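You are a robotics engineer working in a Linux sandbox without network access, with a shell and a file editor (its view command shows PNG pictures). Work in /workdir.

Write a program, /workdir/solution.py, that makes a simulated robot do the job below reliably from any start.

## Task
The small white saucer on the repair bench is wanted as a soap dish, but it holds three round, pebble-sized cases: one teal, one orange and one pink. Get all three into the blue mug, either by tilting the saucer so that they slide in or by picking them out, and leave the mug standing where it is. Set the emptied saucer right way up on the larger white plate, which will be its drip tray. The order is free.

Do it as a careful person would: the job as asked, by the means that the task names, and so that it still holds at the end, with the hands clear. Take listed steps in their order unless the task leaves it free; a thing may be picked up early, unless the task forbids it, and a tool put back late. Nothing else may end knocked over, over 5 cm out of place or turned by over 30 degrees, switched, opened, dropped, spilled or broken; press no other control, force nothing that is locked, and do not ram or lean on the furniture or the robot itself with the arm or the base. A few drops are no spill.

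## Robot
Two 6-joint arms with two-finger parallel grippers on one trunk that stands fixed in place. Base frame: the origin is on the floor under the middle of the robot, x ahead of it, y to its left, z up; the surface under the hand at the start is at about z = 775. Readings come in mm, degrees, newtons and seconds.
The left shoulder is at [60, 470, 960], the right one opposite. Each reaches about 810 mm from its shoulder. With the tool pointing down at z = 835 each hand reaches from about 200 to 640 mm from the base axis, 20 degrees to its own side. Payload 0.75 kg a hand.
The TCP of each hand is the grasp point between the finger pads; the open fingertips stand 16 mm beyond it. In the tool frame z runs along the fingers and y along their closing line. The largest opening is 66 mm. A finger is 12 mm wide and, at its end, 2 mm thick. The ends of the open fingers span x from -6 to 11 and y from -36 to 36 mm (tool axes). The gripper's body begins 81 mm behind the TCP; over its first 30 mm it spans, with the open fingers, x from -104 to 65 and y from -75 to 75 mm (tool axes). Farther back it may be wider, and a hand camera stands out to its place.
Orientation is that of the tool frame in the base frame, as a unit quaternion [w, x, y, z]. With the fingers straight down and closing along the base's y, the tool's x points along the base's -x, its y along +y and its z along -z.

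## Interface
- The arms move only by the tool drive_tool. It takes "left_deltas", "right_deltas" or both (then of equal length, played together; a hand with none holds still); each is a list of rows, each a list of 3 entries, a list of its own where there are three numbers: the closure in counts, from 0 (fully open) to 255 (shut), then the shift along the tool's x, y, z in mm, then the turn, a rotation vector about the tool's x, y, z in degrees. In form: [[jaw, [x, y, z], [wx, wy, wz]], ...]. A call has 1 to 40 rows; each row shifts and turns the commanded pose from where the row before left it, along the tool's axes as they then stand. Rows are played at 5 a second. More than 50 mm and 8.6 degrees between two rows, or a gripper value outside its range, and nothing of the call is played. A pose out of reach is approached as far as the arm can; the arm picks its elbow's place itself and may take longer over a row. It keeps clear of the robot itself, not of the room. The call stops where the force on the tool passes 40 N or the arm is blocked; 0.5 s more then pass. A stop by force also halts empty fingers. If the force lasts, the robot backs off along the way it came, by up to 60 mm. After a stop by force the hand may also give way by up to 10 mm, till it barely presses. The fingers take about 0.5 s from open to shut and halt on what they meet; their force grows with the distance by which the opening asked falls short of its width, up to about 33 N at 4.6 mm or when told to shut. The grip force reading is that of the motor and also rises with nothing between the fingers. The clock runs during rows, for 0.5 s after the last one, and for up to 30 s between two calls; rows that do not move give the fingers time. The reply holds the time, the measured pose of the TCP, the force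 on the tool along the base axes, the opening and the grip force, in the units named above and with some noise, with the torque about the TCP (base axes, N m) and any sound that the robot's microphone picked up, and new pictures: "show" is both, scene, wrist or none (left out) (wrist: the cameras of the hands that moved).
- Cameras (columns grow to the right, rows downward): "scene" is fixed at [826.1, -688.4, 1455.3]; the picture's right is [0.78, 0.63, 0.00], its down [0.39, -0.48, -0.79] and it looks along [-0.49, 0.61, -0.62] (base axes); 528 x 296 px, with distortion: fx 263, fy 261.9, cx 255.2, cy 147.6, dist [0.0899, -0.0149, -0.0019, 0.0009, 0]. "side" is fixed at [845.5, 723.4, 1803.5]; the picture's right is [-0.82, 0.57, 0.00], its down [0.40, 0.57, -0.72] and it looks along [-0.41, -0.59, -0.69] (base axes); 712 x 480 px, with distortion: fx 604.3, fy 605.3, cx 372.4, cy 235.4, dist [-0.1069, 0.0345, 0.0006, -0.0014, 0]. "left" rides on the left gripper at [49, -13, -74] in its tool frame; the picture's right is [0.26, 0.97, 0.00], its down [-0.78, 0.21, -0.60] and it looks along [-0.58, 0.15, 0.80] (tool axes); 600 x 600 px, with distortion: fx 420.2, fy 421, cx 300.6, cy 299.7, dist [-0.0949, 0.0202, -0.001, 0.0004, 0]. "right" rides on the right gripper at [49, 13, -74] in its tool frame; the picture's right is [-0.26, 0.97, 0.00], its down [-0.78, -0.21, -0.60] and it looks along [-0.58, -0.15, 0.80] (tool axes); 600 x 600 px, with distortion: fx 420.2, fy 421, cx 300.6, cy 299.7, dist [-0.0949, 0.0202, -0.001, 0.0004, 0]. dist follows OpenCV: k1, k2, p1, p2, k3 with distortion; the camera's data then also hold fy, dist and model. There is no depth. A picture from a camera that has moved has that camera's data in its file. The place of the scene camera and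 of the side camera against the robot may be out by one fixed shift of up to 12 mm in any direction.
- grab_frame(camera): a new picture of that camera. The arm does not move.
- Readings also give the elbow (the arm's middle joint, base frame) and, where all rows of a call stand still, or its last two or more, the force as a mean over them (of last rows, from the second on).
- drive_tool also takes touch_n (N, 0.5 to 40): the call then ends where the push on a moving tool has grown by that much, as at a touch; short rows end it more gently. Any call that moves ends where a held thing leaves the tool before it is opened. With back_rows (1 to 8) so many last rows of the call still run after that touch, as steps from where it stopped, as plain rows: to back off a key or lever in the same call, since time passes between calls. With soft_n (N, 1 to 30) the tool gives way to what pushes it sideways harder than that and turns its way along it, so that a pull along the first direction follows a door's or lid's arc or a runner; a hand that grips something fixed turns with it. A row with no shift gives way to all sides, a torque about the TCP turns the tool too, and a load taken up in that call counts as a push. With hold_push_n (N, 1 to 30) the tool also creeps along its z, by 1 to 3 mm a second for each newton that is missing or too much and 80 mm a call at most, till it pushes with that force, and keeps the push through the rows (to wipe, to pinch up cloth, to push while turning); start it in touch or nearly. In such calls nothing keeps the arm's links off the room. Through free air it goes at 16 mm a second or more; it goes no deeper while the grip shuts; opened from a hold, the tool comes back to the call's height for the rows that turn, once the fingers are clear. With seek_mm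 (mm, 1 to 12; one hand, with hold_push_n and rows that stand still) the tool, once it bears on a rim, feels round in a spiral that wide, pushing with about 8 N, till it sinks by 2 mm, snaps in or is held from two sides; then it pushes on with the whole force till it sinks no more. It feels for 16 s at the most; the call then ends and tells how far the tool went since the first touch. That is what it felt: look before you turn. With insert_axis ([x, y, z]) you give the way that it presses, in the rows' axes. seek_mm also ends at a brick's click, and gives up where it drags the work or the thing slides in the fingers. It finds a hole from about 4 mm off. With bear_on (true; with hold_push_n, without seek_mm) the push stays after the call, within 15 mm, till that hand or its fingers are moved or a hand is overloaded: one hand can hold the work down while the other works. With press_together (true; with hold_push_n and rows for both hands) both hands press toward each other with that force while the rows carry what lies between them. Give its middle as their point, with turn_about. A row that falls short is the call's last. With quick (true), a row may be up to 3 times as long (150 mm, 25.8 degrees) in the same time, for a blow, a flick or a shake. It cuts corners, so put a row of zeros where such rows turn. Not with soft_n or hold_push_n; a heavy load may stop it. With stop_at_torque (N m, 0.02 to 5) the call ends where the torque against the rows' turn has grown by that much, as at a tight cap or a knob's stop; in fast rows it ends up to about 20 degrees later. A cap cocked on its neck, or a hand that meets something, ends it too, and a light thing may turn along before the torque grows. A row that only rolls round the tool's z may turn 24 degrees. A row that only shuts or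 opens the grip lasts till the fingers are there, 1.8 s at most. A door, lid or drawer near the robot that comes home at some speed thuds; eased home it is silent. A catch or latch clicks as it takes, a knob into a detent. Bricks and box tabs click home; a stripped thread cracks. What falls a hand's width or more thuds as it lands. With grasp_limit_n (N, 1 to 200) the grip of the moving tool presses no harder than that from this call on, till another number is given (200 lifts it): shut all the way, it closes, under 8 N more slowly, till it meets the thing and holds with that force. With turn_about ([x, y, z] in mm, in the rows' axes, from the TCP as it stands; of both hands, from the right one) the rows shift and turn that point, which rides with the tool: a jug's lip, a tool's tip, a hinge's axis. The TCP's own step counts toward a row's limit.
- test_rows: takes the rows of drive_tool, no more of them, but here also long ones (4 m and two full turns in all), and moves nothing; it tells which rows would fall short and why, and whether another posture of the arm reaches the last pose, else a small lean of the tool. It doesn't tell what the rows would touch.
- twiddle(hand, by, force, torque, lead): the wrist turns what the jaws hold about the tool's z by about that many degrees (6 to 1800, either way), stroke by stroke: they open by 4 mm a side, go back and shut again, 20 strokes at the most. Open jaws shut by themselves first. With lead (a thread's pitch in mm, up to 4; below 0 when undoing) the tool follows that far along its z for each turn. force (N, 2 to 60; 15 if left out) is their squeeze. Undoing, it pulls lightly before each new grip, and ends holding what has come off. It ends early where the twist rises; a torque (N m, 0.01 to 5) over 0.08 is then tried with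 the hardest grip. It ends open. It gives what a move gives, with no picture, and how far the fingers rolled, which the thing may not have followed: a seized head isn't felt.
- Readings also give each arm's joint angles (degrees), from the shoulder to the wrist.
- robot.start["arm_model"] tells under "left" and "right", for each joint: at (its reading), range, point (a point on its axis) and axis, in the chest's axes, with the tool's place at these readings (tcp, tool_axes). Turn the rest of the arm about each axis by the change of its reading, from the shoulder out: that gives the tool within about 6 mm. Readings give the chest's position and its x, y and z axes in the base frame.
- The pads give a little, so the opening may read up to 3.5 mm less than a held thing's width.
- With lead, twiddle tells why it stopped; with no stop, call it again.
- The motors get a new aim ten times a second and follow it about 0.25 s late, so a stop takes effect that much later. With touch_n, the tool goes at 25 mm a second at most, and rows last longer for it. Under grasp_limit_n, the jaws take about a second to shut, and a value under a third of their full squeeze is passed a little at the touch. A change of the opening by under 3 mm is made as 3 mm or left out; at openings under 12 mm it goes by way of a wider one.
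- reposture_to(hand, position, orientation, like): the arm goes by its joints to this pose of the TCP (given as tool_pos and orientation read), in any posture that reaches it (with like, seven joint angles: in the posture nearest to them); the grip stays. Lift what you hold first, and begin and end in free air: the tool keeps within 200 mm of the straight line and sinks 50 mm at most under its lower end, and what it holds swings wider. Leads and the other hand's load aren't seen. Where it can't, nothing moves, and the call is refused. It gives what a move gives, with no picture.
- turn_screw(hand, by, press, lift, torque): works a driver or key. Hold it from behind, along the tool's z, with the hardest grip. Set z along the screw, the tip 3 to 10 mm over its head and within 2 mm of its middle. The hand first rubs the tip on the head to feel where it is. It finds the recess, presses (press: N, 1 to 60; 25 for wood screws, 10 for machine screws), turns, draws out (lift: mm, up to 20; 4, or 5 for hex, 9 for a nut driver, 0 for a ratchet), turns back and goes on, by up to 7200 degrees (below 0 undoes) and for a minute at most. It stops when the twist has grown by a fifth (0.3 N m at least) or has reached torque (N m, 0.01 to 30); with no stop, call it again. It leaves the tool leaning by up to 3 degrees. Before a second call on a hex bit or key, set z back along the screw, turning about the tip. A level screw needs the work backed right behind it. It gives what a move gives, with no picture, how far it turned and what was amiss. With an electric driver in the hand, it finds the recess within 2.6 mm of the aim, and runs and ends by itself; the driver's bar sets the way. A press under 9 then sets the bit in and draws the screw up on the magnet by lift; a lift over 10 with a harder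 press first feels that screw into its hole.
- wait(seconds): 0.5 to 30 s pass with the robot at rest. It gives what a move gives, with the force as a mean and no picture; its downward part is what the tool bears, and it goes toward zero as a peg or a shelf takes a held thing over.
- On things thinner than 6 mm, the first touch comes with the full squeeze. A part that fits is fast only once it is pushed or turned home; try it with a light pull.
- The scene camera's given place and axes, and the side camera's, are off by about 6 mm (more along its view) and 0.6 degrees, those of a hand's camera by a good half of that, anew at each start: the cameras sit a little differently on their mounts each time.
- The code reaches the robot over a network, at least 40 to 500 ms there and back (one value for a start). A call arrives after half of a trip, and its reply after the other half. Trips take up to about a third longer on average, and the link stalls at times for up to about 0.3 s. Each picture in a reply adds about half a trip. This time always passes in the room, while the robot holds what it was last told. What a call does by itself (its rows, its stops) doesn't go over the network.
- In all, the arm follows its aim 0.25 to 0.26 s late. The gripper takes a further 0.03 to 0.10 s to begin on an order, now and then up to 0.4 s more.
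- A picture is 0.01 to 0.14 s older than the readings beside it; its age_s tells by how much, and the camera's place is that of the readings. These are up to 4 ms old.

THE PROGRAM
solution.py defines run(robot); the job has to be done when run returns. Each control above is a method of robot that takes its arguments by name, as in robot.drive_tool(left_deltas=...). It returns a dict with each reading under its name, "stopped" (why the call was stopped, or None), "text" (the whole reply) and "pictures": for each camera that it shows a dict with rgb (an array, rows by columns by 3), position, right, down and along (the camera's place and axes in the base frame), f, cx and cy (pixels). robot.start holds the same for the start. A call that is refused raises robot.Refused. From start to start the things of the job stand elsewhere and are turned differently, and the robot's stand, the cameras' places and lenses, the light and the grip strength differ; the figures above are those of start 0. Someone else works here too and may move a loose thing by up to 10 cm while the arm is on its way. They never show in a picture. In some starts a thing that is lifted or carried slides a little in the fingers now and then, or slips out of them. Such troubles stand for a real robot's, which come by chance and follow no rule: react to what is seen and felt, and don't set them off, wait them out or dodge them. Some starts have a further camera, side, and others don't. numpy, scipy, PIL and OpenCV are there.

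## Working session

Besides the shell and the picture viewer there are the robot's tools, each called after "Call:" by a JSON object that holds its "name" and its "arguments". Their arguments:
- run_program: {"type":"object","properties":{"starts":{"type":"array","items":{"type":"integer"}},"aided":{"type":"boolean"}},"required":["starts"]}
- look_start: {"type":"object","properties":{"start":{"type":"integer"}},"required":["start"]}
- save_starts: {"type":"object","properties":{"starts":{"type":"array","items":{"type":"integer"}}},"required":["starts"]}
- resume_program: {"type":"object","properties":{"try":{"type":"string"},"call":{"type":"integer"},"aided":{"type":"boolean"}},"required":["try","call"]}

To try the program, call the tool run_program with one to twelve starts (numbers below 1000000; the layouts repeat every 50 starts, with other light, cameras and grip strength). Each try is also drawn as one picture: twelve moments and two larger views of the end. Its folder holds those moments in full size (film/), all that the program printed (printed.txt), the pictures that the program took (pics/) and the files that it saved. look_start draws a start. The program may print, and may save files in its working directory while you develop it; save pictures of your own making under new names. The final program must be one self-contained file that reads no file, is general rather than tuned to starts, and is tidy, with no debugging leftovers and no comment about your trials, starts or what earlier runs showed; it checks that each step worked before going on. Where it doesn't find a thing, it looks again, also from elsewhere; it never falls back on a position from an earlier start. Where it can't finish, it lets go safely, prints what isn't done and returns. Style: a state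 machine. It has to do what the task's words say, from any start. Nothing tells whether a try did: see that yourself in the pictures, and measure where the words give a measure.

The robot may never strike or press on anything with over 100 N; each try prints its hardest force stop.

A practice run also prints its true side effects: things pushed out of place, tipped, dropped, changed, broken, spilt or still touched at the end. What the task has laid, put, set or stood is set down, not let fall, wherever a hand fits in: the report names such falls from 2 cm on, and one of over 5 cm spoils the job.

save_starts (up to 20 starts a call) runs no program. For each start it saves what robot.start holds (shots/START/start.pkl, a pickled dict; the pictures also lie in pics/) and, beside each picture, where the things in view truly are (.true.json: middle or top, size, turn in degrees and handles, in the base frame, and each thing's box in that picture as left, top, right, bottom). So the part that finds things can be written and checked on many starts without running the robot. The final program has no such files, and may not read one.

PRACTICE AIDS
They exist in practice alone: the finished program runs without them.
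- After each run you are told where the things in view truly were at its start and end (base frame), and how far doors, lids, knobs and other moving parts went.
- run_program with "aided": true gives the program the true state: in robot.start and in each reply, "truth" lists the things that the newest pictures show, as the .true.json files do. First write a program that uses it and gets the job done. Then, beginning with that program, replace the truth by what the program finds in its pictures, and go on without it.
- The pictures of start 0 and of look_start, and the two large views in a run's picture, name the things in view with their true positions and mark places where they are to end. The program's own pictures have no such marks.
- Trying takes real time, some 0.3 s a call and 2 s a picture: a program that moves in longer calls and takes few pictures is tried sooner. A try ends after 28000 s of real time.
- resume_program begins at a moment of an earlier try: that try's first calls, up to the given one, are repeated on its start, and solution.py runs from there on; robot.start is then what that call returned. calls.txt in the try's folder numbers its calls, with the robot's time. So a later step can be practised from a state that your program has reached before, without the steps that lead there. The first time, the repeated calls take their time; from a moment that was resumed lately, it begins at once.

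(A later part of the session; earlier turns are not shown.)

Call:
{"name": "run_program", "arguments": {"starts": [1,2,3,4]}}

```text
start 1: the program ran to its end; ended at 374 s after 157 calls; force stops 0; side effects: none; picture: runs/013_start1/film.png
truly, at the start (base frame, mm): earplug case middle [530.0, -41.0, 836.0], turned -90.0 degrees; mug middle [458.0, 224.0, 822.0], turned 26.0 degrees; earplug case middle [550.0, -8.0, 836.0], turned -90.0 degrees; earplug case middle [510.0, -8.0, 836.0], turned -90.0 degrees; saucer middle [530.0, -20.0, 830.0], turned -90.0 degrees; side plate middle [447.0, -278.0, 785.0], turned 156.0 degrees; duct tape middle [530.0, -20.0, 799.0], turned -90.0 degrees; valve middle [730.0, -230.0, 820.0], turned -90.0 degrees; valve middle [730.0, -300.0, 820.0], turned -90.0 degrees
truly, at the end (base frame, mm): earplug case middle [443.0, 221.0, 832.0], turned -46.0 degrees; mug middle [458.0, 224.0, 822.0], turned 26.0 degrees; saucer middle [530.0, -20.0, 830.0], turned -90.0 degrees; side plate middle [447.0, -278.0, 785.0], turned 156.0 degrees
truly, parts that move: fume extractor switch turns from 0 (shut) to 36 (open) degrees: -0 at the start, -0 to -0 on the way, -0 at the end
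n mug ['orange', 'pink', 'teal']
   [144] t=337.1 r n=13 p [ 301.6 -405.5 1080.6] q [ 15 -21 107   0  93   0] F [-7 -3 -7] w 32.0 0.2  
   [145] t=341.1 l n=17 p [434.1  37.3 979.2] q [49 40 46  0 84  2] F [-20  25  -9] w 66.1 0.0  
   [146] t=342.1 l n=2 p [434.1  37.2 979.3] q [49 40 46  0 84  2] F [-19  22  -9] w 66.1 0.0  PIC
      saucer [530.5 -15.8 843.5] tilt [ 0.1 -0.1] m 1.00 s 0.90 sd [0.7 0.5 1.2 0.3 0.3] 0.0s
      -> [530.4 -16.  843.4] skew [-0.  -1.9] mount [ 47.3  -9.6 -75. ]
STATE take_saucer in mug ['orange', 'pink', 'teal']
   [147] t=346.3 l n=17 p [ 302.9  407.4 1076. ] q [ 14 -20 108   0  93  -1] F [ 8 -4  3] w 66.1 0.0  
   [148] t=349.9 r n=15 p [ 346.3 -400.4  869.7] q [-18   2 154  92  50 -61] F [ 1 -3  6] w 32.0 0.0  
Setback: the left hand has no view of the place
STATE recover in mug ['orange', 'pink', 'teal']
   [149] t=351.7 r n=6 p [ 327.2 -423.2  882.9] q [-26  -3 155  81  54 -54] F [ 11  -2 -11] w 32.0 0.1  
   [150] t=353.3 r n=5 p [ 323.3 -422.2  925.1] q [-26 -14 152  71  58 -38] F [  2   2 -12] w 32.0 0.0  
STATE survey in mug ['orange', 'pink', 'teal']
      plate [ 432.2 -281.3  795.4] tilt [ 0.6 -0.3] m 1.00 s 1.00 sd [1.1 0.6 2.  0.9 0.9] 0.2s
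      saucer [515.4 -23.  840.3] tilt [-0.2 -0.1] m 1.00 s 1.00 sd [1.  1.1 2.  1.  1. ] 0.4s
      mug [427.2 211.6 870.3] tilt [1.1 1.7] m 1.00 s 1.00 sd [1.3 1.8 2.  1.6 1.6] 0.2s
STATE inspect in mug ['orange', 'pink', 'teal']
   [152] t=357.5 r n=13 p [ 301.9 -405.6 1080.8] q [ 15 -21 107   0  93   0] F [-9 -3 -9] w 32.0 0.1  
   [153] t=361.5 l n=17 p [433.   37.5 979.1] q [49 40 46  0 84  2] F [-20  24  -9] w 66.1 0.0  
   [154] t=362.4 l n=2 p [433.   37.4 979.2] q [49 40 46  0 84  2] F [-18  22  -8] w 66.1 0.0  PIC
      saucer [530.1 -15.9 842.8] tilt [0.  0.1] m 1.00 s 0.90 sd [0.7 0.5 1.2 0.3 0.3] 0.0s
      -> [530.2 -15.9 842.9] skew [ 0.  -1.9] mount [ 47.3  -9.6 -75. ]
STATE take_saucer in mug ['orange', 'pink', 'teal']
   [155] t=366.6 l n=17 p [ 303.9  406.  1075.4] q [ 14 -20 108   1  92  -1] F [12 -4  7] w 66.1 0.0  
   [156] t=370.3 r n=15 p [ 347.4 -401.1  869.9] q [-18   2 153  92  50 -60] F [ 2 -2  7] w 32.0 0.1  
Setback: the left hand has no view of the place
STATE give_up in mug ['orange', 'pink', 'teal']
STATE withdraw in mug ['orange', 'pink', 'teal']
   [157] t=373.9 r n=15 p [ 302.7 -406.4 1080.5] q [ 14 -21 107   0  93   0] F [-8 -3 -8] w 32.0 0.0  
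STATE report in mug ['orange', 'pink', 'teal']
Not done: the saucer was not seen on the plate.

start 2: the program ran to its end; ended at 439 s after 174 calls; force stops 0; side effects: none; picture: runs/013_start2/film.png
truly, at the start (base frame, mm): earplug case middle [480.0, -41.0, 836.0], turned -90.0 degrees; mug middle [414.0, 133.0, 822.0], turned -26.0 degrees; earplug case middle [500.0, -8.0, 836.0], turned -90.0 degrees; earplug case middle [460.0, -8.0, 836.0], turned -90.0 degrees; saucer middle [480.0, -20.0, 830.0], turned -90.0 degrees; side plate middle [420.0, -235.0, 785.0], turned 31.0 degrees; duct tape middle [480.0, -20.0, 799.0], turned -90.0 degrees; valve middle [680.0, -230.0, 820.0], turned -90.0 degrees; nine volt battery middle [662.0, -90.0, 787.0], turned -90.0 degrees
truly, at the end (base frame, mm): earplug case middle [394.0, 126.0, 819.0], turned 166.0 degrees; mug middle [411.0, 135.0, 822.0], turned -20.0 degrees; earplug case middle [396.0, 156.0, 812.0], turned -72.0 degrees; earplug case middle [389.0, 137.0, 792.0], turned -96.0 degrees; saucer middle [480.0, -20.0, 830.0], turned -90.0 degrees; side plate middle [420.0, -235.0, 785.0], turned 31.0 degrees; fume extractor switch middle [690.0, -461.0, 908.0], turned to -0.0 degrees (shut 0.0, open 36.0)
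truly, parts that move: fume extractor switch turns from 0 (shut) to 36 (open) degrees: -0 at the start, -0 to -0 on the way, -0 at the end; extractor fan rotor turns from 0 (shut) to 360 (open) degrees: 0 at the start, 0 to 0 on the way, 0 at the end
inspect in mug ['orange', 'pink', 'teal']
   [161] t=401.2 r n=12 p [ 299.5 -405.2 1079.8] q [ 14 -21 108   1  93   0] F [-8 -3 -8] w 32.0 0.1  
   [162] t=405.3 l n=17 p [417.2  33.1 951.7] q [51 38 55  0 78  1] F [-5  7  1] w 65.9 0.1  
   [163] t=406.4 l n=2 p [417.2  33.  951.6] q [51 38 55  0 78  1] F [-5  6  0] w 65.9 0.1  PIC
      saucer [477.9 -21.8 844.8] tilt [ 0.1 -0. ] m 1.00 s 0.90 sd [0.5 0.4 0.9 0.3 0.3] 0.0s
      -> [477.9 -21.9 844.8] skew [2.1 0.8] mount [ 47.  -11.6 -71.2]
STATE take_saucer in mug ['orange', 'pink', 'teal']
   [164] t=410.7 l n=17 p [ 303.3  405.4 1074. ] q [ 14 -20 108   1  92  -1] F [ 9 -5  4] w 65.9 0.1  
   [165] t=414.2 r n=14 p [ 340.4 -357.9  870.6] q [ -8   2 153  94  49 -59] F [ 2 -2  6] w 32.0 0.0  
Setback: the left hand has no view of the place
STATE recover in mug ['orange', 'pink', 'teal']
   [166] t=416.1 r n=6 p [ 324.8 -382.   883.3] q [-16  -3 154  83  52 -53] F [10  0 -8] w 32.0 0.0  
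   [167] t=417.8 r n=5 p [ 321.4 -381.7  924.7] q [-16 -13 152  73  56 -37] F [  1   2 -11] w 32.0 0.1  
STATE survey in mug ['orange', 'pink', 'teal']
      plate [ 415.4 -229.9  795.2] tilt [ 0.3 -0. ] m 1.00 s 1.00 sd [0.8 1.1 2.  0.7 0.7] 0.3s
      saucer [475.6 -15.9 839.9] tilt [-0.7  0.6] m 1.00 s 1.00 sd [0.7 0.7 2.  1.1 1.1] 0.5s
      mug [390.7 144.2 870.5] tilt [-0.6  0.9] m 1.00 s 1.00 sd [0.9 0.4 2.  1.8 1.8] 0.3s
STATE inspect in mug ['orange', 'pink', 'teal']
   [169] t=422.4 r n=12 p [ 299.8 -405.5 1081.8] q [ 14 -21 107   1  94   0] F [-9 -3 -8] w 32.0 0.0  
   [170] t=426.6 l n=17 p [417.1  32.3 950.3] q [51 38 55  0 77  1] F [-17  21  -6] w 65.9 0.1  
   [171] t=427.6 l n=2 p [417.1  32.1 950.4] q [51 38 55  0 78  1] F [-15  18  -6] w 65.9 0.0  PIC
      saucer [477.7 -22.1 845. ] tilt [-0.1  0.1] m 1.00 s 0.90 sd [0.4 0.4 0.9 0.3 0.3] 0.0s
      -> [477.8 -22.  845. ] skew [2.2 0.8] mount [ 47.  -11.6 -71.2]
STATE take_saucer in mug ['orange', 'pink', 'teal']
   [172] t=432.0 l n=17 p [ 304.5  406.3 1075.2] q [ 14 -20 108   1  92  -1] F [11 -2  4] w 65.9 0.0  
   [173] t=435.6 r n=14 p [ 340.6 -358.4  870.2] q [ -8   2 153  93  49 -59] F [ 2 -1  7] w 32.0 0.1  
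Setback: the left hand has no view of the place
STATE give_up in mug ['orange', 'pink', 'teal']
STATE withdraw in mug ['orange', 'pink', 'teal']
   [174] t=439.1 r n=14 p [ 299.7 -405.6 1081. ] q [ 14 -21 107   1  94   0] F [-8 -3 -8] w 32.0 0.2  
STATE report in mug ['orange', 'pink', 'teal']
Not done: the saucer was not seen on the plate.

start 3: the program ran to its end; ended at 363 s after 161 calls; force stops 0; side effects: none; picture: runs/013_start3/film.png
truly, at the start (base frame, mm): earplug case middle [480.0, 9.0, 836.0], turned -90.0 degrees; mug middle [450.0, 275.0, 822.0], turned 166.0 degrees; earplug case middle [500.0, 42.0, 836.0], turned -90.0 degrees; earplug case middle [460.0, 42.0, 836.0], turned -90.0 degrees; saucer middle [480.0, 30.0, 830.0], turned -90.0 degrees; side plate middle [483.0, -170.0, 785.0], turned -170.0 degrees; duct tape middle [480.0, 30.0, 799.0], turned -90.0 degrees; valve middle [680.0, -180.0, 820.0], turned -90.0 degrees; nine volt battery middle [662.0, -40.0, 787.0], turned -90.0 degrees; valve middle [680.0, -250.0, 820.0], turned -90.0 degrees
truly, at the end (base frame, mm): earplug case middle [469.0, 257.0, 812.0], turned -49.0 degrees; mug middle [450.0, 275.0, 822.0], turned 166.0 degrees; earplug case middle [459.0, 287.0, 816.0], turned 88.0 degrees; saucer middle [480.0, 30.0, 830.0], turned -90.0 degrees; side plate middle [483.0, -170.0, 785.0], turned -170.0 degrees; fume extractor switch middle [690.0, -411.0, 908.0], turned to -0.0 degrees (shut 0.0, open 36.0); cartridge fuse middle [596.0, 552.0, 780.0], turned -90.0 degrees
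truly, parts that move: fume extractor switch turns from 0 (shut) to 36 (open) degrees: -0 at the start, -0 to -0 on the way, -0 at the end; extractor fan rotor turns from 0 (shut) to 360 (open) degrees: 0 at the start, 0 to 0 on the way, 0 at the end
pect in mug ['orange', 'pink', 'teal']
   [148] t=327.5 r n=12 p [ 305.2 -403.8 1077.1] q [ 14 -20 107   1  93   0] F [ 3  0 -9] w 32.0 0.0  
   [149] t=331.2 l n=16 p [420.7  66.4 951.2] q [48 32 65  0 74  2] F [-14  16  -4] w 65.9 0.1  
   [150] t=332.1 l n=2 p [420.8  66.2 951.3] q [48 32 65  0 74  2] F [-12  16  -3] w 65.9 0.1  PIC
      saucer [485.8  35.3 839.7] tilt [ 0.1 -0.1] m 0.90 s 0.91 sd [0.4 0.3 0.9 0.3 0.3] 0.1s
      -> [485.7  35.1 839.7] skew [-3.1 -4.3] mount [ 48.2  -9.1 -73.6]
STATE take_saucer in mug ['orange', 'pink', 'teal']
   [151] t=336.1 l n=16 p [ 303.4  403.8 1075.9] q [ 15 -20 108   1  93   0] F [12 -4  4] w 65.9 0.0  
   [152] t=339.5 r n=14 p [ 418.7 -306.   872.1] q [  5  12 137  99  43 -52] F [1 0 6] w 32.0 0.1  
Setback: the left hand has no view of the place
STATE recover in mug ['orange', 'pink', 'teal']
   [153] t=341.3 r n=6 p [ 401.7 -328.5  881.6] q [  0   8 140  92  45 -47] F [ 12   2 -10] w 32.0 0.1  
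   [154] t=342.8 r n=5 p [ 399.5 -330.6  923.1] q [  0   0 138  82  46 -32] F [  0   1 -10] w 32.0 0.0  
STATE survey in mug ['orange', 'pink', 'teal']
      plate [ 486.7 -174.9  795.2] tilt [0.1 0.2] m 1.00 s 1.00 sd [0.5 1.5 2.  0.7 0.7] 0.3s
      saucer [483.7  24.7 840.1] tilt [ 0.3 -0.3] m 1.00 s 1.00 sd [0.5 2.  2.  0.9 0.8] 0.7s
      mug [470.7 261.9 870.1] tilt [ 1.5 -1.1] m 0.98 s 1.00 sd [0.7 2.7 2.  1.7 1.5] 0.4s
STATE inspect in mug ['orange', 'pink', 'teal']
   [156] t=347.3 r n=12 p [ 305.4 -405.8 1077. ] q [ 14 -20 107   1  93  -1] F [ 3  0 -6] w 32.0 0.1  
   [157] t=351.1 l n=16 p [422.8  67.9 951.9] q [48 32 65  0 74  2] F [-11  13  -2] w 65.9 0.0  
   [158] t=352.0 l n=2 p [422.7  67.6 951.9] q [48 32 65  0 74  2] F [-9 10 -1] w 65.9 0.1  PIC
      saucer [485.4  35.1 839.9] tilt [-0. -0.] m 0.90 s 0.91 sd [0.4 0.3 0.9 0.3 0.3] 0.0s
      -> [485.3  35.1 839.9] skew [-3.1 -4.3] mount [ 48.2  -9.1 -73.6]
STATE take_saucer in mug ['orange', 'pink', 'teal']
   [159] t=355.9 l n=16 p [ 303.9  406.  1078.7] q [ 14 -20 107   1  93  -1] F [11 -4  6] w 65.9 0.0  
   [160] t=359.3 r n=14 p [ 417.9 -304.8  873.1] q [  5  11 137  99  42 -51] F [ 2 -1  7] w 32.0 0.2  
Setback: the left hand has no view of the place
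STATE give_up in mug ['orange', 'pink', 'teal']
STATE withdraw in mug ['orange', 'pink', 'teal']
   [161] t=362.7 r n=14 p [ 305.7 -406.6 1074.3] q [ 14 -20 108   1  93  -1] F [ 4  0 -8] w 32.0 0.1  
STATE report in mug ['orange', 'pink', 'teal']
Not done: the saucer was not seen on the plate.

start 4: the program ran to its end; ended at 371 s after 160 calls; force stops 0; side effects: none; picture: runs/013_start4/film.png
truly, at the start (base frame, mm): earplug case middle [480.0, 9.0, 836.0], turned -90.0 degrees; mug middle [346.0, 203.0, 822.0], turned -174.0 degrees; earplug case middle [500.0, 42.0, 836.0], turned -90.0 degrees; earplug case middle [460.0, 42.0, 836.0], turned -90.0 degrees; saucer middle [480.0, 30.0, 830.0], turned -90.0 degrees; side plate middle [440.0, -169.0, 785.0], turned -72.0 degrees; duct tape middle [480.0, 30.0, 799.0], turned -90.0 degrees
truly, at the end (base frame, mm): earplug case middle [376.0, 196.0, 812.0], turned 22.0 degrees; mug middle [346.0, 203.0, 822.0], turned -174.0 degrees; earplug case middle [349.0, 213.0, 819.0], turned -128.0 degrees; saucer middle [477.0, 33.0, 830.0], turned -91.0 degrees; side plate middle [440.0, -169.0, 785.0], turned -72.0 degrees; fume extractor switch middle [690.0, -411.0, 908.0], turned to -0.0 degrees (shut 0.0, open 36.0); cartridge fuse middle [596.0, 552.0, 780.0], turned -90.0 degrees
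truly, parts that move: fume extractor switch turns from 0 (shut) to 36 (open) degrees: -0 at the start, -0 to -0 on the way, -0 at the end
in mug ['orange', 'pink', 'teal']
   [147] t=335.2 r n=12 p [ 297.3 -408.1 1082.1] q [ 14 -22 108   1  94  -1] F [-8 -4 -8] w 31.9 0.0  
   [148] t=339.0 l n=16 p [422.4  60.8 962.1] q [48 42 44  0 93  2] F [-18  21  -8] w 65.7 0.0  
   [149] t=340.0 l n=2 p [422.4  60.6 962.1] q [48 42 44  0 93  2] F [-17  20  -6] w 65.7 0.0  PIC
      saucer [482.1  29.3 848. ] tilt [-0.1  0.1] m 1.00 s 0.85 sd [0.4 0.3 1.  0.4 0.3] 0.1s
      -> [482.1  29.3 848. ] skew [ 2.5 -3.1] mount [ 48.4 -11.3 -75.8]
STATE take_saucer in mug ['orange', 'pink', 'teal']
   [150] t=344.1 l n=16 p [ 302.5  406.  1077.5] q [ 14 -20 107   0  93  -1] F [ 9 -4  2] w 65.7 0.0  
   [151] t=347.6 r n=14 p [ 365.6 -311.2  868.6] q [  2   8 146 100  48 -60] F [ 2 -1  6] w 31.9 0.0  
Setback: the left hand has no view of the place
STATE recover in mug ['orange', 'pink', 'teal']
   [152] t=349.4 r n=6 p [ 350.2 -336.7  878. ] q [ -5   4 148  91  51 -56] F [ 9  3 -9] w 31.9 0.1  
   [153] t=351.0 r n=5 p [ 347.2 -337.   920.6] q [ -5  -6 147  82  52 -40] F [  0   2 -12] w 31.9 0.0  
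STATE survey in mug ['orange', 'pink', 'teal']
      plate [ 430.6 -172.7  795.6] tilt [ 0.5 -0.5] m 1.00 s 1.00 sd [0.6 1.2 2.  0.9 0.8] 0.2s
      saucer [469.2  32.4 840.3] tilt [2.1 1.9] m 1.00 s 1.00 sd [0.6 1.8 2.  1.  0.9] 0.4s
      mug [354.8 205.2 870.2] tilt [ 1.2 -0.3] m 1.00 s 1.00 sd [0.9 2.5 2.  1.7 1.5] 0.3s
STATE inspect in mug ['orange', 'pink', 'teal']
   [155] t=355.1 r n=12 p [ 296.9 -408.7 1082.5] q [ 14 -22 108   1  93  -1] F [-8 -4 -9] w 31.9 0.1  
   [156] t=358.9 l n=16 p [422.   60.6 962. ] q [48 42 43  0 94  2] F [-18  21  -7] w 65.7 0.1  
   [157] t=359.9 l n=2 p [422.1  60.4 961.8] q [48 43 43  0 94  2] F [-17  20  -6] w 65.7 0.1  PIC
      saucer [481.5  29.3 847.5] tilt [-0.   0.1] m 1.00 s 0.85 sd [0.4 0.3 1.  0.4 0.3] 0.0s
      -> [481.7  29.3 847.6] skew [ 2.6 -3.1] mount [ 48.4 -11.3 -75.8]
STATE take_saucer in mug ['orange', 'pink', 'teal']
   [158] t=363.9 l n=16 p [ 302.9  404.2 1077.7] q [ 15 -20 107   0  93   0] F [12 -3  4] w 65.7 0.0  
   [159] t=367.4 r n=14 p [ 366.  -310.7  867.1] q [  2   9 146 100  48 -60] F [ 2 -1  7] w 31.9 0.0  
Setback: the left hand has no view of the place
STATE give_up in mug ['orange', 'pink', 'teal']
STATE withdraw in mug ['orange', 'pink', 'teal']
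   [160] t=370.8 r n=14 p [ 298.7 -406.8 1078.9] q [ 14 -21 108   1  93  -1] F [-6 -1 -8] w 31.9 0.2  
STATE report in mug ['orange', 'pink', 'teal']
Not done: the saucer was not seen on the plate.
```

```bash
cd /workdir; sed -n '1,/STATE take_saucer/p' runs/013_start2/printed.txt | cut -c1-170
```

```text
STATE survey in mug []
      plate [ 415.5 -229.8  795.2] tilt [ 0.4 -0.1] m 1.00 s 1.00 sd [0.8 1.1 2.  0.7 0.7] 0.3s
      saucer [475.6 -15.9 839.9] tilt [-0.8  0.6] m 1.00 s 1.00 sd [0.7 0.7 2.  1.1 1.1] 0.5s
      mug [395.  144.5 870.5] tilt [-0.8  0.8] m 1.00 s 1.00 sd [0.9 0.4 2.  1.8 1.8] 0.3s
STATE inspect in mug []
   [2] t=5.9 r n=12 p [ 304.4 -403.9 1077.8] q [ 15 -20 107   1  93   0] F [11  4  4] w 65.9 0.1  
   [3] t=8.7 l n=10 p [413.9  30.6 953.4] q [51 38 54  0 78  2] F [-13  15  -3] w 65.9 0.0  
   [4] t=9.8 l n=2 p [414.1  30.5 953.5] q [51 38 54  0 78  2] F [-11  14  -2] w 65.9 0.1  PIC
      saucer [475.9 -25.5 845.4] tilt [-2.   1.1] m 1.00 s 0.90 sd [0.5 0.4 0.9 0.3 0.3] 0.1s
      -> [477.9 -21.8 844.8] skew [2.1 0.8] mount [ 47.  -11.6 -71.2]
      orange [498.5 -10.  849.4] tilt [-1.4 -0.3] m 1.00 s 0.81 sd [1.1 0.7 1.4 1.7 2.5] 0.1s
      teal [478.3 -43.7 849.4] tilt [ 0.7 -1. ] m 0.94 s 0.75 sd [1.  1.  1.4 2.6 2.2] 0.1s
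      pink [459.8 -10.2 849.3] tilt [-0.2  1.5] m 1.00 s 0.68 sd [0.8 0.7 1.3 2.1 2.6] 0.1s
      PLAN pink left 0.9 room 1.0 posture [-52.6 561.  849.3   7.6 -18.5 -22.4] 2.5s
STATE pick in mug []
   [5] t=16.0 l n=6 p [431.6   6.8 952.2] q [54 38 56 -8 68 26] F [2 0 4] w 47.9 0.1  
   [6] t=17.1 l n=2 p [431.5   6.8 951.9] q [54 38 56 -8 68 26] F [ 0 -1  3] w 47.9 0.0  PIC
      saucer [478.4 -20.8 843.6] tilt [ 0.2 -0. ] m 1.00 s 0.70 sd [0.4 0.2 0.7 0.3 0.3] 0.1s
      -> [478.4 -21.2 843.7] skew [1.7 0.6] mount [ 47.  -11.6 -71.2]
      pink [459.2  -8.8 847.7] tilt [-2.5 -5.1] m 1.00 s 0.77 sd [1.  0.4 1.2 1.4 2.8] 0.1s
   [7] t=20.7 l n=6 p [447.2  -2.6 888.5] q [53 45 56 -8 62 26] F [-15  19   0] w 47.9 0.1  
   [8] t=21.8 l n=2 p [447.5  -2.7 888.7] q [53 45 56 -8 62 26] F [-14  17   1] w 47.9 0.0  PIC
      saucer [479.1 -20.1 843.6] tilt [-0.2  0.1] m 1.00 s 0.59 sd [0.2 0.1 0.4 0.2 0.2] 0.0s
      -> [479.2 -20.  843.6] skew [1.8 0.6] mount [ 47.  -11.6 -71.2]
      pink [462.   -8.4 846.9] tilt [0.2 0.5] m 0.98 s 0.75 sd [0.7 0.3 0.9 1.3 1.8] 0.1s
   [9] t=24.4 l n=8 p [462.3  -8.7 850.9] q [52 51 52 -8 60 25] F [-17  20   1] w 47.9 0.0  
      left over [-0.7 -0.1  1.2]
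   [10] t=26.4 l n=5 p [463.2  -9.8 851.4] q [52 51 51 -8 60 25] F [-17  20   1] w 33.8 25.0  
   [11] t=28.6 l n=8 p [461.3  -6.4 928.4] q [52 49 40 -8 74 23] F [ 21 -26   2] w 33.8 24.7  
STATE deposit in mug []
   [12] t=31.4 l n=10 p [397.4 139.7 960.6] q [44 25 74  0 82  0] F [ 11 -10  -2] w 33.8 24.8  
   [13] t=32.5 l n=2 p [397.3 140.  960.8] q [44 25 74  0 82  0] F [ 10 -10  -2] w 33.8 24.8  PIC
      mug [394.4 138.9 880.5] tilt [-3.  3.] m 0.95 s 0.59 sd [0.2 0.2 1.1 1.7 1.9] 0.1s
      -> [396.9 141.7 880.5] skew [4.2 0.6] mount [ 47.  -11.6 -71.2]
   [14] t=34.4 l n=5 p [399.6 137.6 933.3] q [44 25 79  0 75  0] F [ 3 -4  6] w 33.8 25.1  
   [15] t=35.5 l n=2 p [399.4 137.7 932.9] q [44 25 79  0 75  0] F [ 3 -3  7] w 33.8 25.0  PIC
      mug [396.6 141.2 879.1] tilt [-1.6  1.2] m 0.96 s 0.64 sd [0.2 0.1 0.8 1.4 1.1] 0.0s
      -> [397.5 142.  879.2] skew [5.4 0.5] mount [ 47.  -11.6 -71.2]
   [16] t=38.5 l n=10 p [399.6 137.1 879.4] q [44 29 84  0 67  0] F [ 3 -3  6] w 33.8 25.2  
      left over [-1.   1.8  0.7]
   [17] t=39.6 l n=2 p [399.5 137.3 879. ] q [44 29 84  0 67  0] F [ 3 -3  5] w 33.8 24.5  PIC
      mug [395.4 140.7 876. ] tilt [ 0.7 -0.6] m 0.96 s 0.70 sd [0.1 0.1 0.3 0.4 0.4] 0.1s
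      -> [395.3 140.7 876. ] skew [4.4 0.4] mount [ 47.  -11.6 -71.2]
   [18] t=41.7 l n=5 p [399.  137.8 877.3] q [44 29 84  0 66  0] F [ 3 -4  5] w 41.0 0.0  
   [19] t=43.4 l n=5 p [396.7 140.8 948.2] q [44 25 76  0 81  0] F [-2  2 -9] w 41.0 0.0  
   [20] t=44.7 l n=2 p [397.3 140.3 950.6] q [44 25 75  0 81  0] F [-2  4 -9] w 65.9 0.1  PIC
      mug [397.2 141.2 879.2] tilt [-0.1  0.9] m 0.96 s 1.00 sd [0.2 0.2 0.9 0.7 0.7] 0.0s
      -> [397.9 141.4 879.2] skew [4.7 0. ] mount [ 47.  -11.6 -71.2]
STATE inspect in mug ['pink']
   [21] t=47.1 l n=7 p [420.5  27.3 957.5] q [51 39 50  0 80  1] F [-17  22  -7] w 65.9 0.2  
   [22] t=48.2 l n=2 p [420.5  27.1 957.6] q [51 40 50  0 80  2] F [-15  21  -6] w 65.9 0.1  PIC
      saucer [482.5 -20.4 846.5] tilt [ 0.8 -2.2] m 1.00 s 0.92 sd [0.5 0.3 0.9 0.3 0.3] 0.1s
      -> [478.6 -21.8 845.1] skew [2.4 0.7] mount [ 47.  -11.6 -71.2]
      orange [499.2 -10.1 849.5] tilt [-0.4 -2. ] m 1.00 s 1.00 sd [1.  0.6 1.4 1.8 2.3] 0.1s
      teal [478.8 -43.4 849.6] tilt [-1.  -1.4] m 0.95 s 1.00 sd [0.9 0.9 1.4 2.2 2.1] 0.1s
      PLAN orange right 0.9 room 1.0 posture [ 46.3 567.3 849.5  -0.  -20.    0. ] 0.6s
STATE pick in mug ['pink']
   [23] t=53.5 l n=18 p [ 305.4  405.4 1077.4] q [ 14 -20 107   1  93  -1] F [13 -3  5] w 65.9 0.1  
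   [24] t=58.0 r n=18 p [475.9 -38.8 949.2] q [46 38 56  0 66  0] F [-16 -16  -2] w 47.9 0.0  
   [25] t=59.1 r n=2 p [476.  -38.6 949.3] q [46 38 56  0 66  0] F [-13 -14  -2] w 47.9 0.1  PIC
      saucer [480.5 -17.2 844.8] tilt [ 0.6 -2.8] m 1.00 s 0.59 sd [0.7 0.3 0.7 0.5 0.7] 0.0s
      -> [475.6 -18.2 844.5] skew [1.6 2.2] mount [ 53.   14.6 -80. ]
      orange [495.4  -3.7 848.6] tilt [ 1.2 -1.3] m 1.00 s 0.82 sd [0.8 0.8 1.3 2.5 2.4] 0.1s
   [26] t=62.5 r n=6 p [488.6 -15.3 887.8] q [47 47 51  0 62  1] F [-16 -17   0] w 47.9 0.1  
   [27] t=63.6 r n=2 p [488.9 -14.8 887.8] q [47 47 51  0 62  1] F [-16 -18  -1] w 47.9 0.1  PIC
      orange [498.9  -2.7 848. ] tilt [ 0.1 -0.8] m 0.97 s 0.82 sd [0.6 0.5 0.9 1.6 1.6] 0.1s
   [28] t=67.3 r n=8 p [499.5  -0.9 855.5] q [47 54 44  0 62  1] F [-18 -20   0] w 47.9 0.0  
   [29] t=68.5 r n=2 p [500.1  -0.1 855.1] q [47 54 44  0 61  1] F [-12 -14   2] w 47.9 0.1  
   [30] t=69.5 r n=2 p [500.   -0.4 852.6] q [47 54 44  0 61  1] F [-5 -4  4] w 47.9 0.1  
      left over [-0.3 -2.1  0.7]
   [31] t=71.4 r n=5 p [500.1  -0.3 852.5] q [47 54 44  0 61  1] F [-4 -3  5] w 33.8 25.2  
   [32] t=73.8 r n=8 p [491.9 -10.7 922.9] q [47 51 37  0 74  1] F [10 10 -4] w 33.8 25.0  
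STATE deposit in mug ['pink']
   [33] t=76.5 r n=10 p [370.2  84.9 938.6] q [61 35 69  0 38  0] F [12 20 -2] w 33.8 25.2  
   [34] t=77.6 r n=2 p [370.   84.9 938.8] q [61 35 69  0 38  0] F [11 18 -1] w 33.8 25.2  PIC
      mug [387.3 129.9 886.5] tilt [-2.4  0.7] m 0.82 s 0.50 sd [1.1 3.6 3.1 0.9 1.3] 0.5s
      -> [388.  131.7 888.3] skew [ 1.7 -0.1] mount [ 53.   14.6 -80. ]
   [35] t=79.8 r n=4 p [376.7 103.6 925.9] q [61 40 64 -1 37  1] F [ -9 -18   0] w 33.8 24.9  
   [36] t=80.9 r n=2 p [376.5 104.1 925.8] q [61 40 64 -1 37  1] F [ -8 -16   0] w 33.8 25.3  PIC
      mug [391.9 142.2 881.2] tilt [ 1.3 -1.5] m 1.00 s 0.65 sd [0.5 0.7 0.6 0.4 0.5] 0.0s
      -> [391.  141.5 880.4] skew [2.2 1.2] mount [ 53.   14.6 -80. ]
   [37] t=84.0 r n=11 p [392.5 144.7 884.9] q [62 53 47 -1 40  2] F [-12 -26   0] w 33.8 25.2  
   [38] t=85.1 r n=2 p [392.3 144.8 883.2] q [62 54 47 -1 40  2] F [-13 -24   0] w 33.8 25.2  
      left over [ 0.1 -1.9 -0. ]
   [39] t=86.2 r n=2 p [392.3 145.  883.2] q [62 54 47 -1 40  2] F [-11 -22   1] w 33.8 24.6  PIC
      mug [393.1 141.7 880.7] tilt [ 2.1 -2.4] m 0.86 s 0.63 sd [0.3 0.3 0.3 0.4 0.4] 0.4s
      -> [393.  141.6 880.7] skew [3.  3.6] mount [ 53.   14.6 -80. ]
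   [40] t=88.5 r n=5 p [391.5 146.4 883.6] q [62 54 47 -1 40  1] F [2 6 3] w 41.0 0.0  
   [41] t=90.2 r n=5 p [364.7  94.8 929.9] q [62 37 67 -1 38  1] F [11 20 -1] w 41.0 0.0  
   [42] t=91.5 r n=2 p [364.8  93.9 929.4] q [62 37 68 -1 37  1] F [ 6 10 -5] w 65.9 0.1  PIC
      mug [385.3 139.6 878.4] tilt [-1.2  1.6] m 1.00 s 1.00 sd [0.5 0.8 0.7 0.3 0.2] 0.1s
      -> [386.5 140.5 879.7] skew [2.2 2. ] mount [ 53.   14.6 -80. ]
STATE inspect in mug ['pink']
   [43] t=96.9 r n=22 p [ 304.3 -405.2 1079.4] q [ 14 -20 107   1  93  -1] F [10  4  3] w 65.9 0.0  
   [44] t=101.0 l n=17 p [415.6  31.  956.9] q [51 37 54  0 78  1] F [-15  22  -7] w 65.9 0.0  
   [45] t=102.1 l n=2 p [415.7  30.8 957. ] q [51 37 54  0 78  1] F [-14  19  -5] w 65.9 0.1  PIC
      saucer [478.4 -21.9 845.1] tilt [ 0.1 -0.3] m 1.00 s 0.90 sd [0.5 0.4 0.9 0.3 0.3] 0.0s
      -> [478.  -22.1 844.9] skew [2.1 0.7] mount [ 47.  -11.6 -71.2]
      orange NOT FOUND 0.3s
      teal [478.2 -43.6 849.5] tilt [-1.1 -1.4] m 1.00 s 1.00 sd [0.9 0.9 1.4 1.9 1.9] 0.1s
   [46] t=106.8 l n=17 p [ 305.4  406.7 1077.7] q [ 14 -20 107   1  93  -1] F [12 -3  6] w 65.9 0.0  
   [47] t=110.8 r n=16 p [436.6 -71.7 955.4] q [46 43 44  0 93  1] F [-18 -20  -7] w 65.9 0.1  
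   [48] t=111.9 r n=2 p [436.7 -71.6 955.5] q [46 43 44  0 93  1] F [-17 -19  -5] w 65.9 0.0  PIC
      saucer [470.5 -11.9 843.2] tilt [1.8 1.1] m 1.00 s 0.84 sd [0.3 0.4 1.  0.4 0.5] 0.0s
      -> [472.5 -15.2 842.1] skew [-0.1  2.1] mount [ 53.   14.6 -80. ]
      orange NOT FOUND 0.0s
   [49] t=116.1 r n=16 p [ 303.5 -404.8 1078.3] q [ 14 -20 107   1  93  -1] F [10  4  5] w 65.9 0.1  
   [50] t=119.4 l n=13 p [ 369.6  137.  1014.9] q [ 47  36  48   1 116   2] F [-19  20 -10] w 65.9 0.0  
   [51] t=120.5 l n=2 p [ 369.6  136.8 1015.1] q [ 47  36  48   1 116   2] F [-17  19  -9] w 65.9 0.1  PIC
      saucer [472.8 -25.9 846.1] tilt [-0.9  0.8] m 1.00 s 0.84 sd [0.9 1.1 1.8 0.4 0.4] 0.0s
      -> [474.9 -23.5 845.2] skew [2.9 0.7] mount [ 47.  -11.6 -71.2]
      mug [391.6 137.6 882.4] tilt [0.7 3. ] m 1.00 s 1.00 sd [0.4 0.2 2.  1.3 1.2] 0.0s
      -> [392.5 137.3 882.6] skew [3.  0.4] mount [ 47.  -11.6 -71.2]
      PLAN teal right 0.89 room 1.0 posture [ 41.  546.4 849.5  14.  -14.2 -44.6] 0.1s
STATE pick in mug ['orange', 'pink']
   [52] t=124.2 l n=13 p [ 304.8  404.8 1076.6] q [ 14 -20 107   1  93  -1] F [11 -4  8] w 65.9 0.0  
   [53] t=128.3 r n=16 p [475.6 -81.  950.9] q [ 38  36  60  16  71 -51] F [-17 -13  -5] w 47.9 0.1  
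   [54] t=129.4 r n=2 p [475.6 -80.9 951. ] q [ 38  36  60  16  71 -51] F [-16 -12  -3] w 47.9 0.1  PIC
      saucer [476.5 -18.1 844.3] tilt [ 0.1 -1.7] m 1.00 s 0.88 sd [0.1 0.5 0.8 0.3 0.3] 0.0s
      -> [473.5 -18.3 844.2] skew [0.8 3. ] mount [ 53.   14.6 -80. ]
      teal [475.5 -38.4 848.1] tilt [2.4 0. ] m 1.00 s 1.00 sd [0.3 1.1 1.3 2.9 1.2] 0.1s
   [55] t=131.8 r n=6 p [475.  -52.8 888.7] q [ 40  42  60  16  64 -50] F [-13 -11   0] w 47.9 0.1  
   [56] t=132.8 r n=2 p [474.8 -52.4 888.7] q [ 40  42  60  16  64 -50] F [-10 -10   2] w 47.9 0.0  PIC
      saucer [476.  -17.3 843.9] tilt [-0.2  0.1] m 1.00 s 0.76 sd [0.1 0.2 0.4 0.2 0.2] 0.0s
      -> [476.  -17.2 844. ] skew [0.9 2.7] mount [ 53.   14.6 -80. ]
      teal [478.4 -35.9 846.9] tilt [ 1.  -0.1] m 1.00 s 1.00 sd [0.3 0.8 0.9 1.7 1. ] 0.1s
   [57] t=135.4 r n=8 p [479.1 -35.9 852.7] q [ 42  48  56  16  62 -50] F [-16 -14   2] w 47.9 0.1  
      left over [ 0.1  0.5 -0.5]
   [58] t=137.3 r n=5 p [479.6 -34.1 853.2] q [ 42  48  56  16  62 -50] F [-5 -5  3] w 33.8 25.8  
   [59] t=139.8 r n=8 p [477.5 -39.4 930.6] q [ 41  45  46  14  76 -46] F [18 16 -2] w 33.8 24.5  
STATE deposit in mug ['orange', 'pink']
   [60] t=142.7 r n=11 p [364.   81.9 943.1] q [61 34 70  0 38  0] F [12 20 -1] w 33.8 24.9  
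   [61] t=143.8 r n=2 p [363.9  81.9 943.2] q [61 34 70  0 38  0] F [10 19 -1] w 33.8 25.0  PIC
      mug [388.5 142.7 876.6] tilt [-0.1 -0. ] m 1.00 s 0.51 sd [1.3 3.8 3.3 0.9 1.2] 0.4s
      -> [388.5 142.9 876.7] skew [0.7 1.9] mount [ 53.   14.6 -80. ]
   [62] t=146.3 r n=6 p [377.6 114.2 914.5] q [62 42 61 -1 37  0] F [-10 -19   0] w 33.8 25.0  
   [63] t=147.3 r n=2 p [377.6 114.4 914.7] q [62 43 61 -1 37  0] F [ -9 -17   1] w 33.8 24.7  PIC
      mug [389.2 140.6 879.8] tilt [-0.8 -1.5] m 1.00 s 0.62 sd [0.4 0.6 0.5 0.4 0.4] 0.0s
      -> [388.4 141.1 879.9] skew [2.2 1.8] mount [ 53.   14.6 -80. ]
   [64] t=150.1 r n=9 p [389.3 145.4 884.4] q [62 53 48 -1 39  1] F [-12 -25  -1] w 33.8 25.4  
   [65] t=151.2 r n=2 p [389.3 145.5 883.1] q [62 53 48 -1 39  1] F [-11 -20   2] w 33.8 25.2  
   [66] t=152.2 r n=2 p [390.2 144.9 882.3] q [62 53 48 -1 39  1] F [-10 -18   2] w 33.8 25.2  
      left over [-0.3 -2.3  0.4]
   [67] t=153.4 r n=2 p [390.4 144.9 882.1] q [62 53 48 -1 39  1] F [-12 -22   0] w 33.8 25.0  PIC
      mug [390.2 141.6 879. ] tilt [-0.4 -0.1] m 1.00 s 0.40 sd [0.3 0.3 0.3 0.2 0.3] 0.0s
      -> [390.2 141.6 878.9] skew [2.4 1.5] mount [ 53.   14.6 -80. ]
   [68] t=155.3 r n=5 p [390.7 145.5 882.2] q [62 53 48 -1 39  1] F [-1 -3  4] w 41.0 0.0  
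   [69] t=157.0 r n=5 p [364.3  95.5 931. ] q [62 37 68  0 37  0] F [ 9 20 -3] w 41.0 0.1  
   [70] t=158.3 r n=2 p [364.1  95.  930.7] q [62 37 68  0 37  0] F [10 20 -3] w 65.9 0.0  PIC
      mug [386.2 141.4 880.2] tilt [ 0.3 -0. ] m 1.00 s 1.00 sd [0.5 0.8 0.7 0.3 0.2] 0.0s
      -> [386.2 141.2 880. ] skew [2.2 1.7] mount [ 53.   14.6 -80. ]
STATE inspect in mug ['orange', 'pink']
   [71] t=163.6 r n=22 p [ 305.5 -405.7 1079.9] q [ 14 -20 106   1  94  -1] F [12  4  4] w 65.9 0.0  
   [72] t=167.7 l n=17 p [417.4  27.4 955. ] q [51 39 52  0 79  2] F [-16  21  -6] w 65.9 0.1  
   [73] t=168.8 l n=2 p [417.4  27.2 955.2] q [51 39 52  0 79  2] F [-13  18  -5] w 65.9 0.0  PIC
      saucer [479.3 -22.3 845.9] tilt [-0.1 -0.8] m 1.00 s 0.91 sd [0.5 0.3 0.9 0.3 0.3] 0.0s
      -> [477.9 -22.2 845. ] skew [2.1 0.8] mount [ 47.  -11.6 -71.2]
      teal NOT FOUND 0.0s
   [74] t=171.2 l n=7 p [369.8 133.6 999.2] q [ 47  38  47   1 116   2] F [ 4 -5 -5] w 65.9 0.1  
   [75] t=172.3 l n=2 p [369.9 133.6 999.6] q [ 47  38  47   1 116   2] F [ 3 -5 -5] w 65.9 0.0  PIC
      saucer [473.1 -25.4 845.9] tilt [-0.8  0.8] m 1.00 s 0.85 sd [0.8 1.  1.6 0.4 0.3] 0.0s
      -> [475.2 -23.4 845.2] skew [2.8 0.7] mount [ 47.  -11.6 -71.2]
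      mug [391.1 137.6 880.9] tilt [1.1 2.6] m 1.00 s 1.00 sd [0.4 0.2 1.8 1.3 1.2] 0.0s
      -> [391.7 137.2 881. ] skew [2.9 0.4] mount [ 47.  -11.6 -71.2]
STATE take_saucer in mug ['orange', 'pink', 'teal']
```

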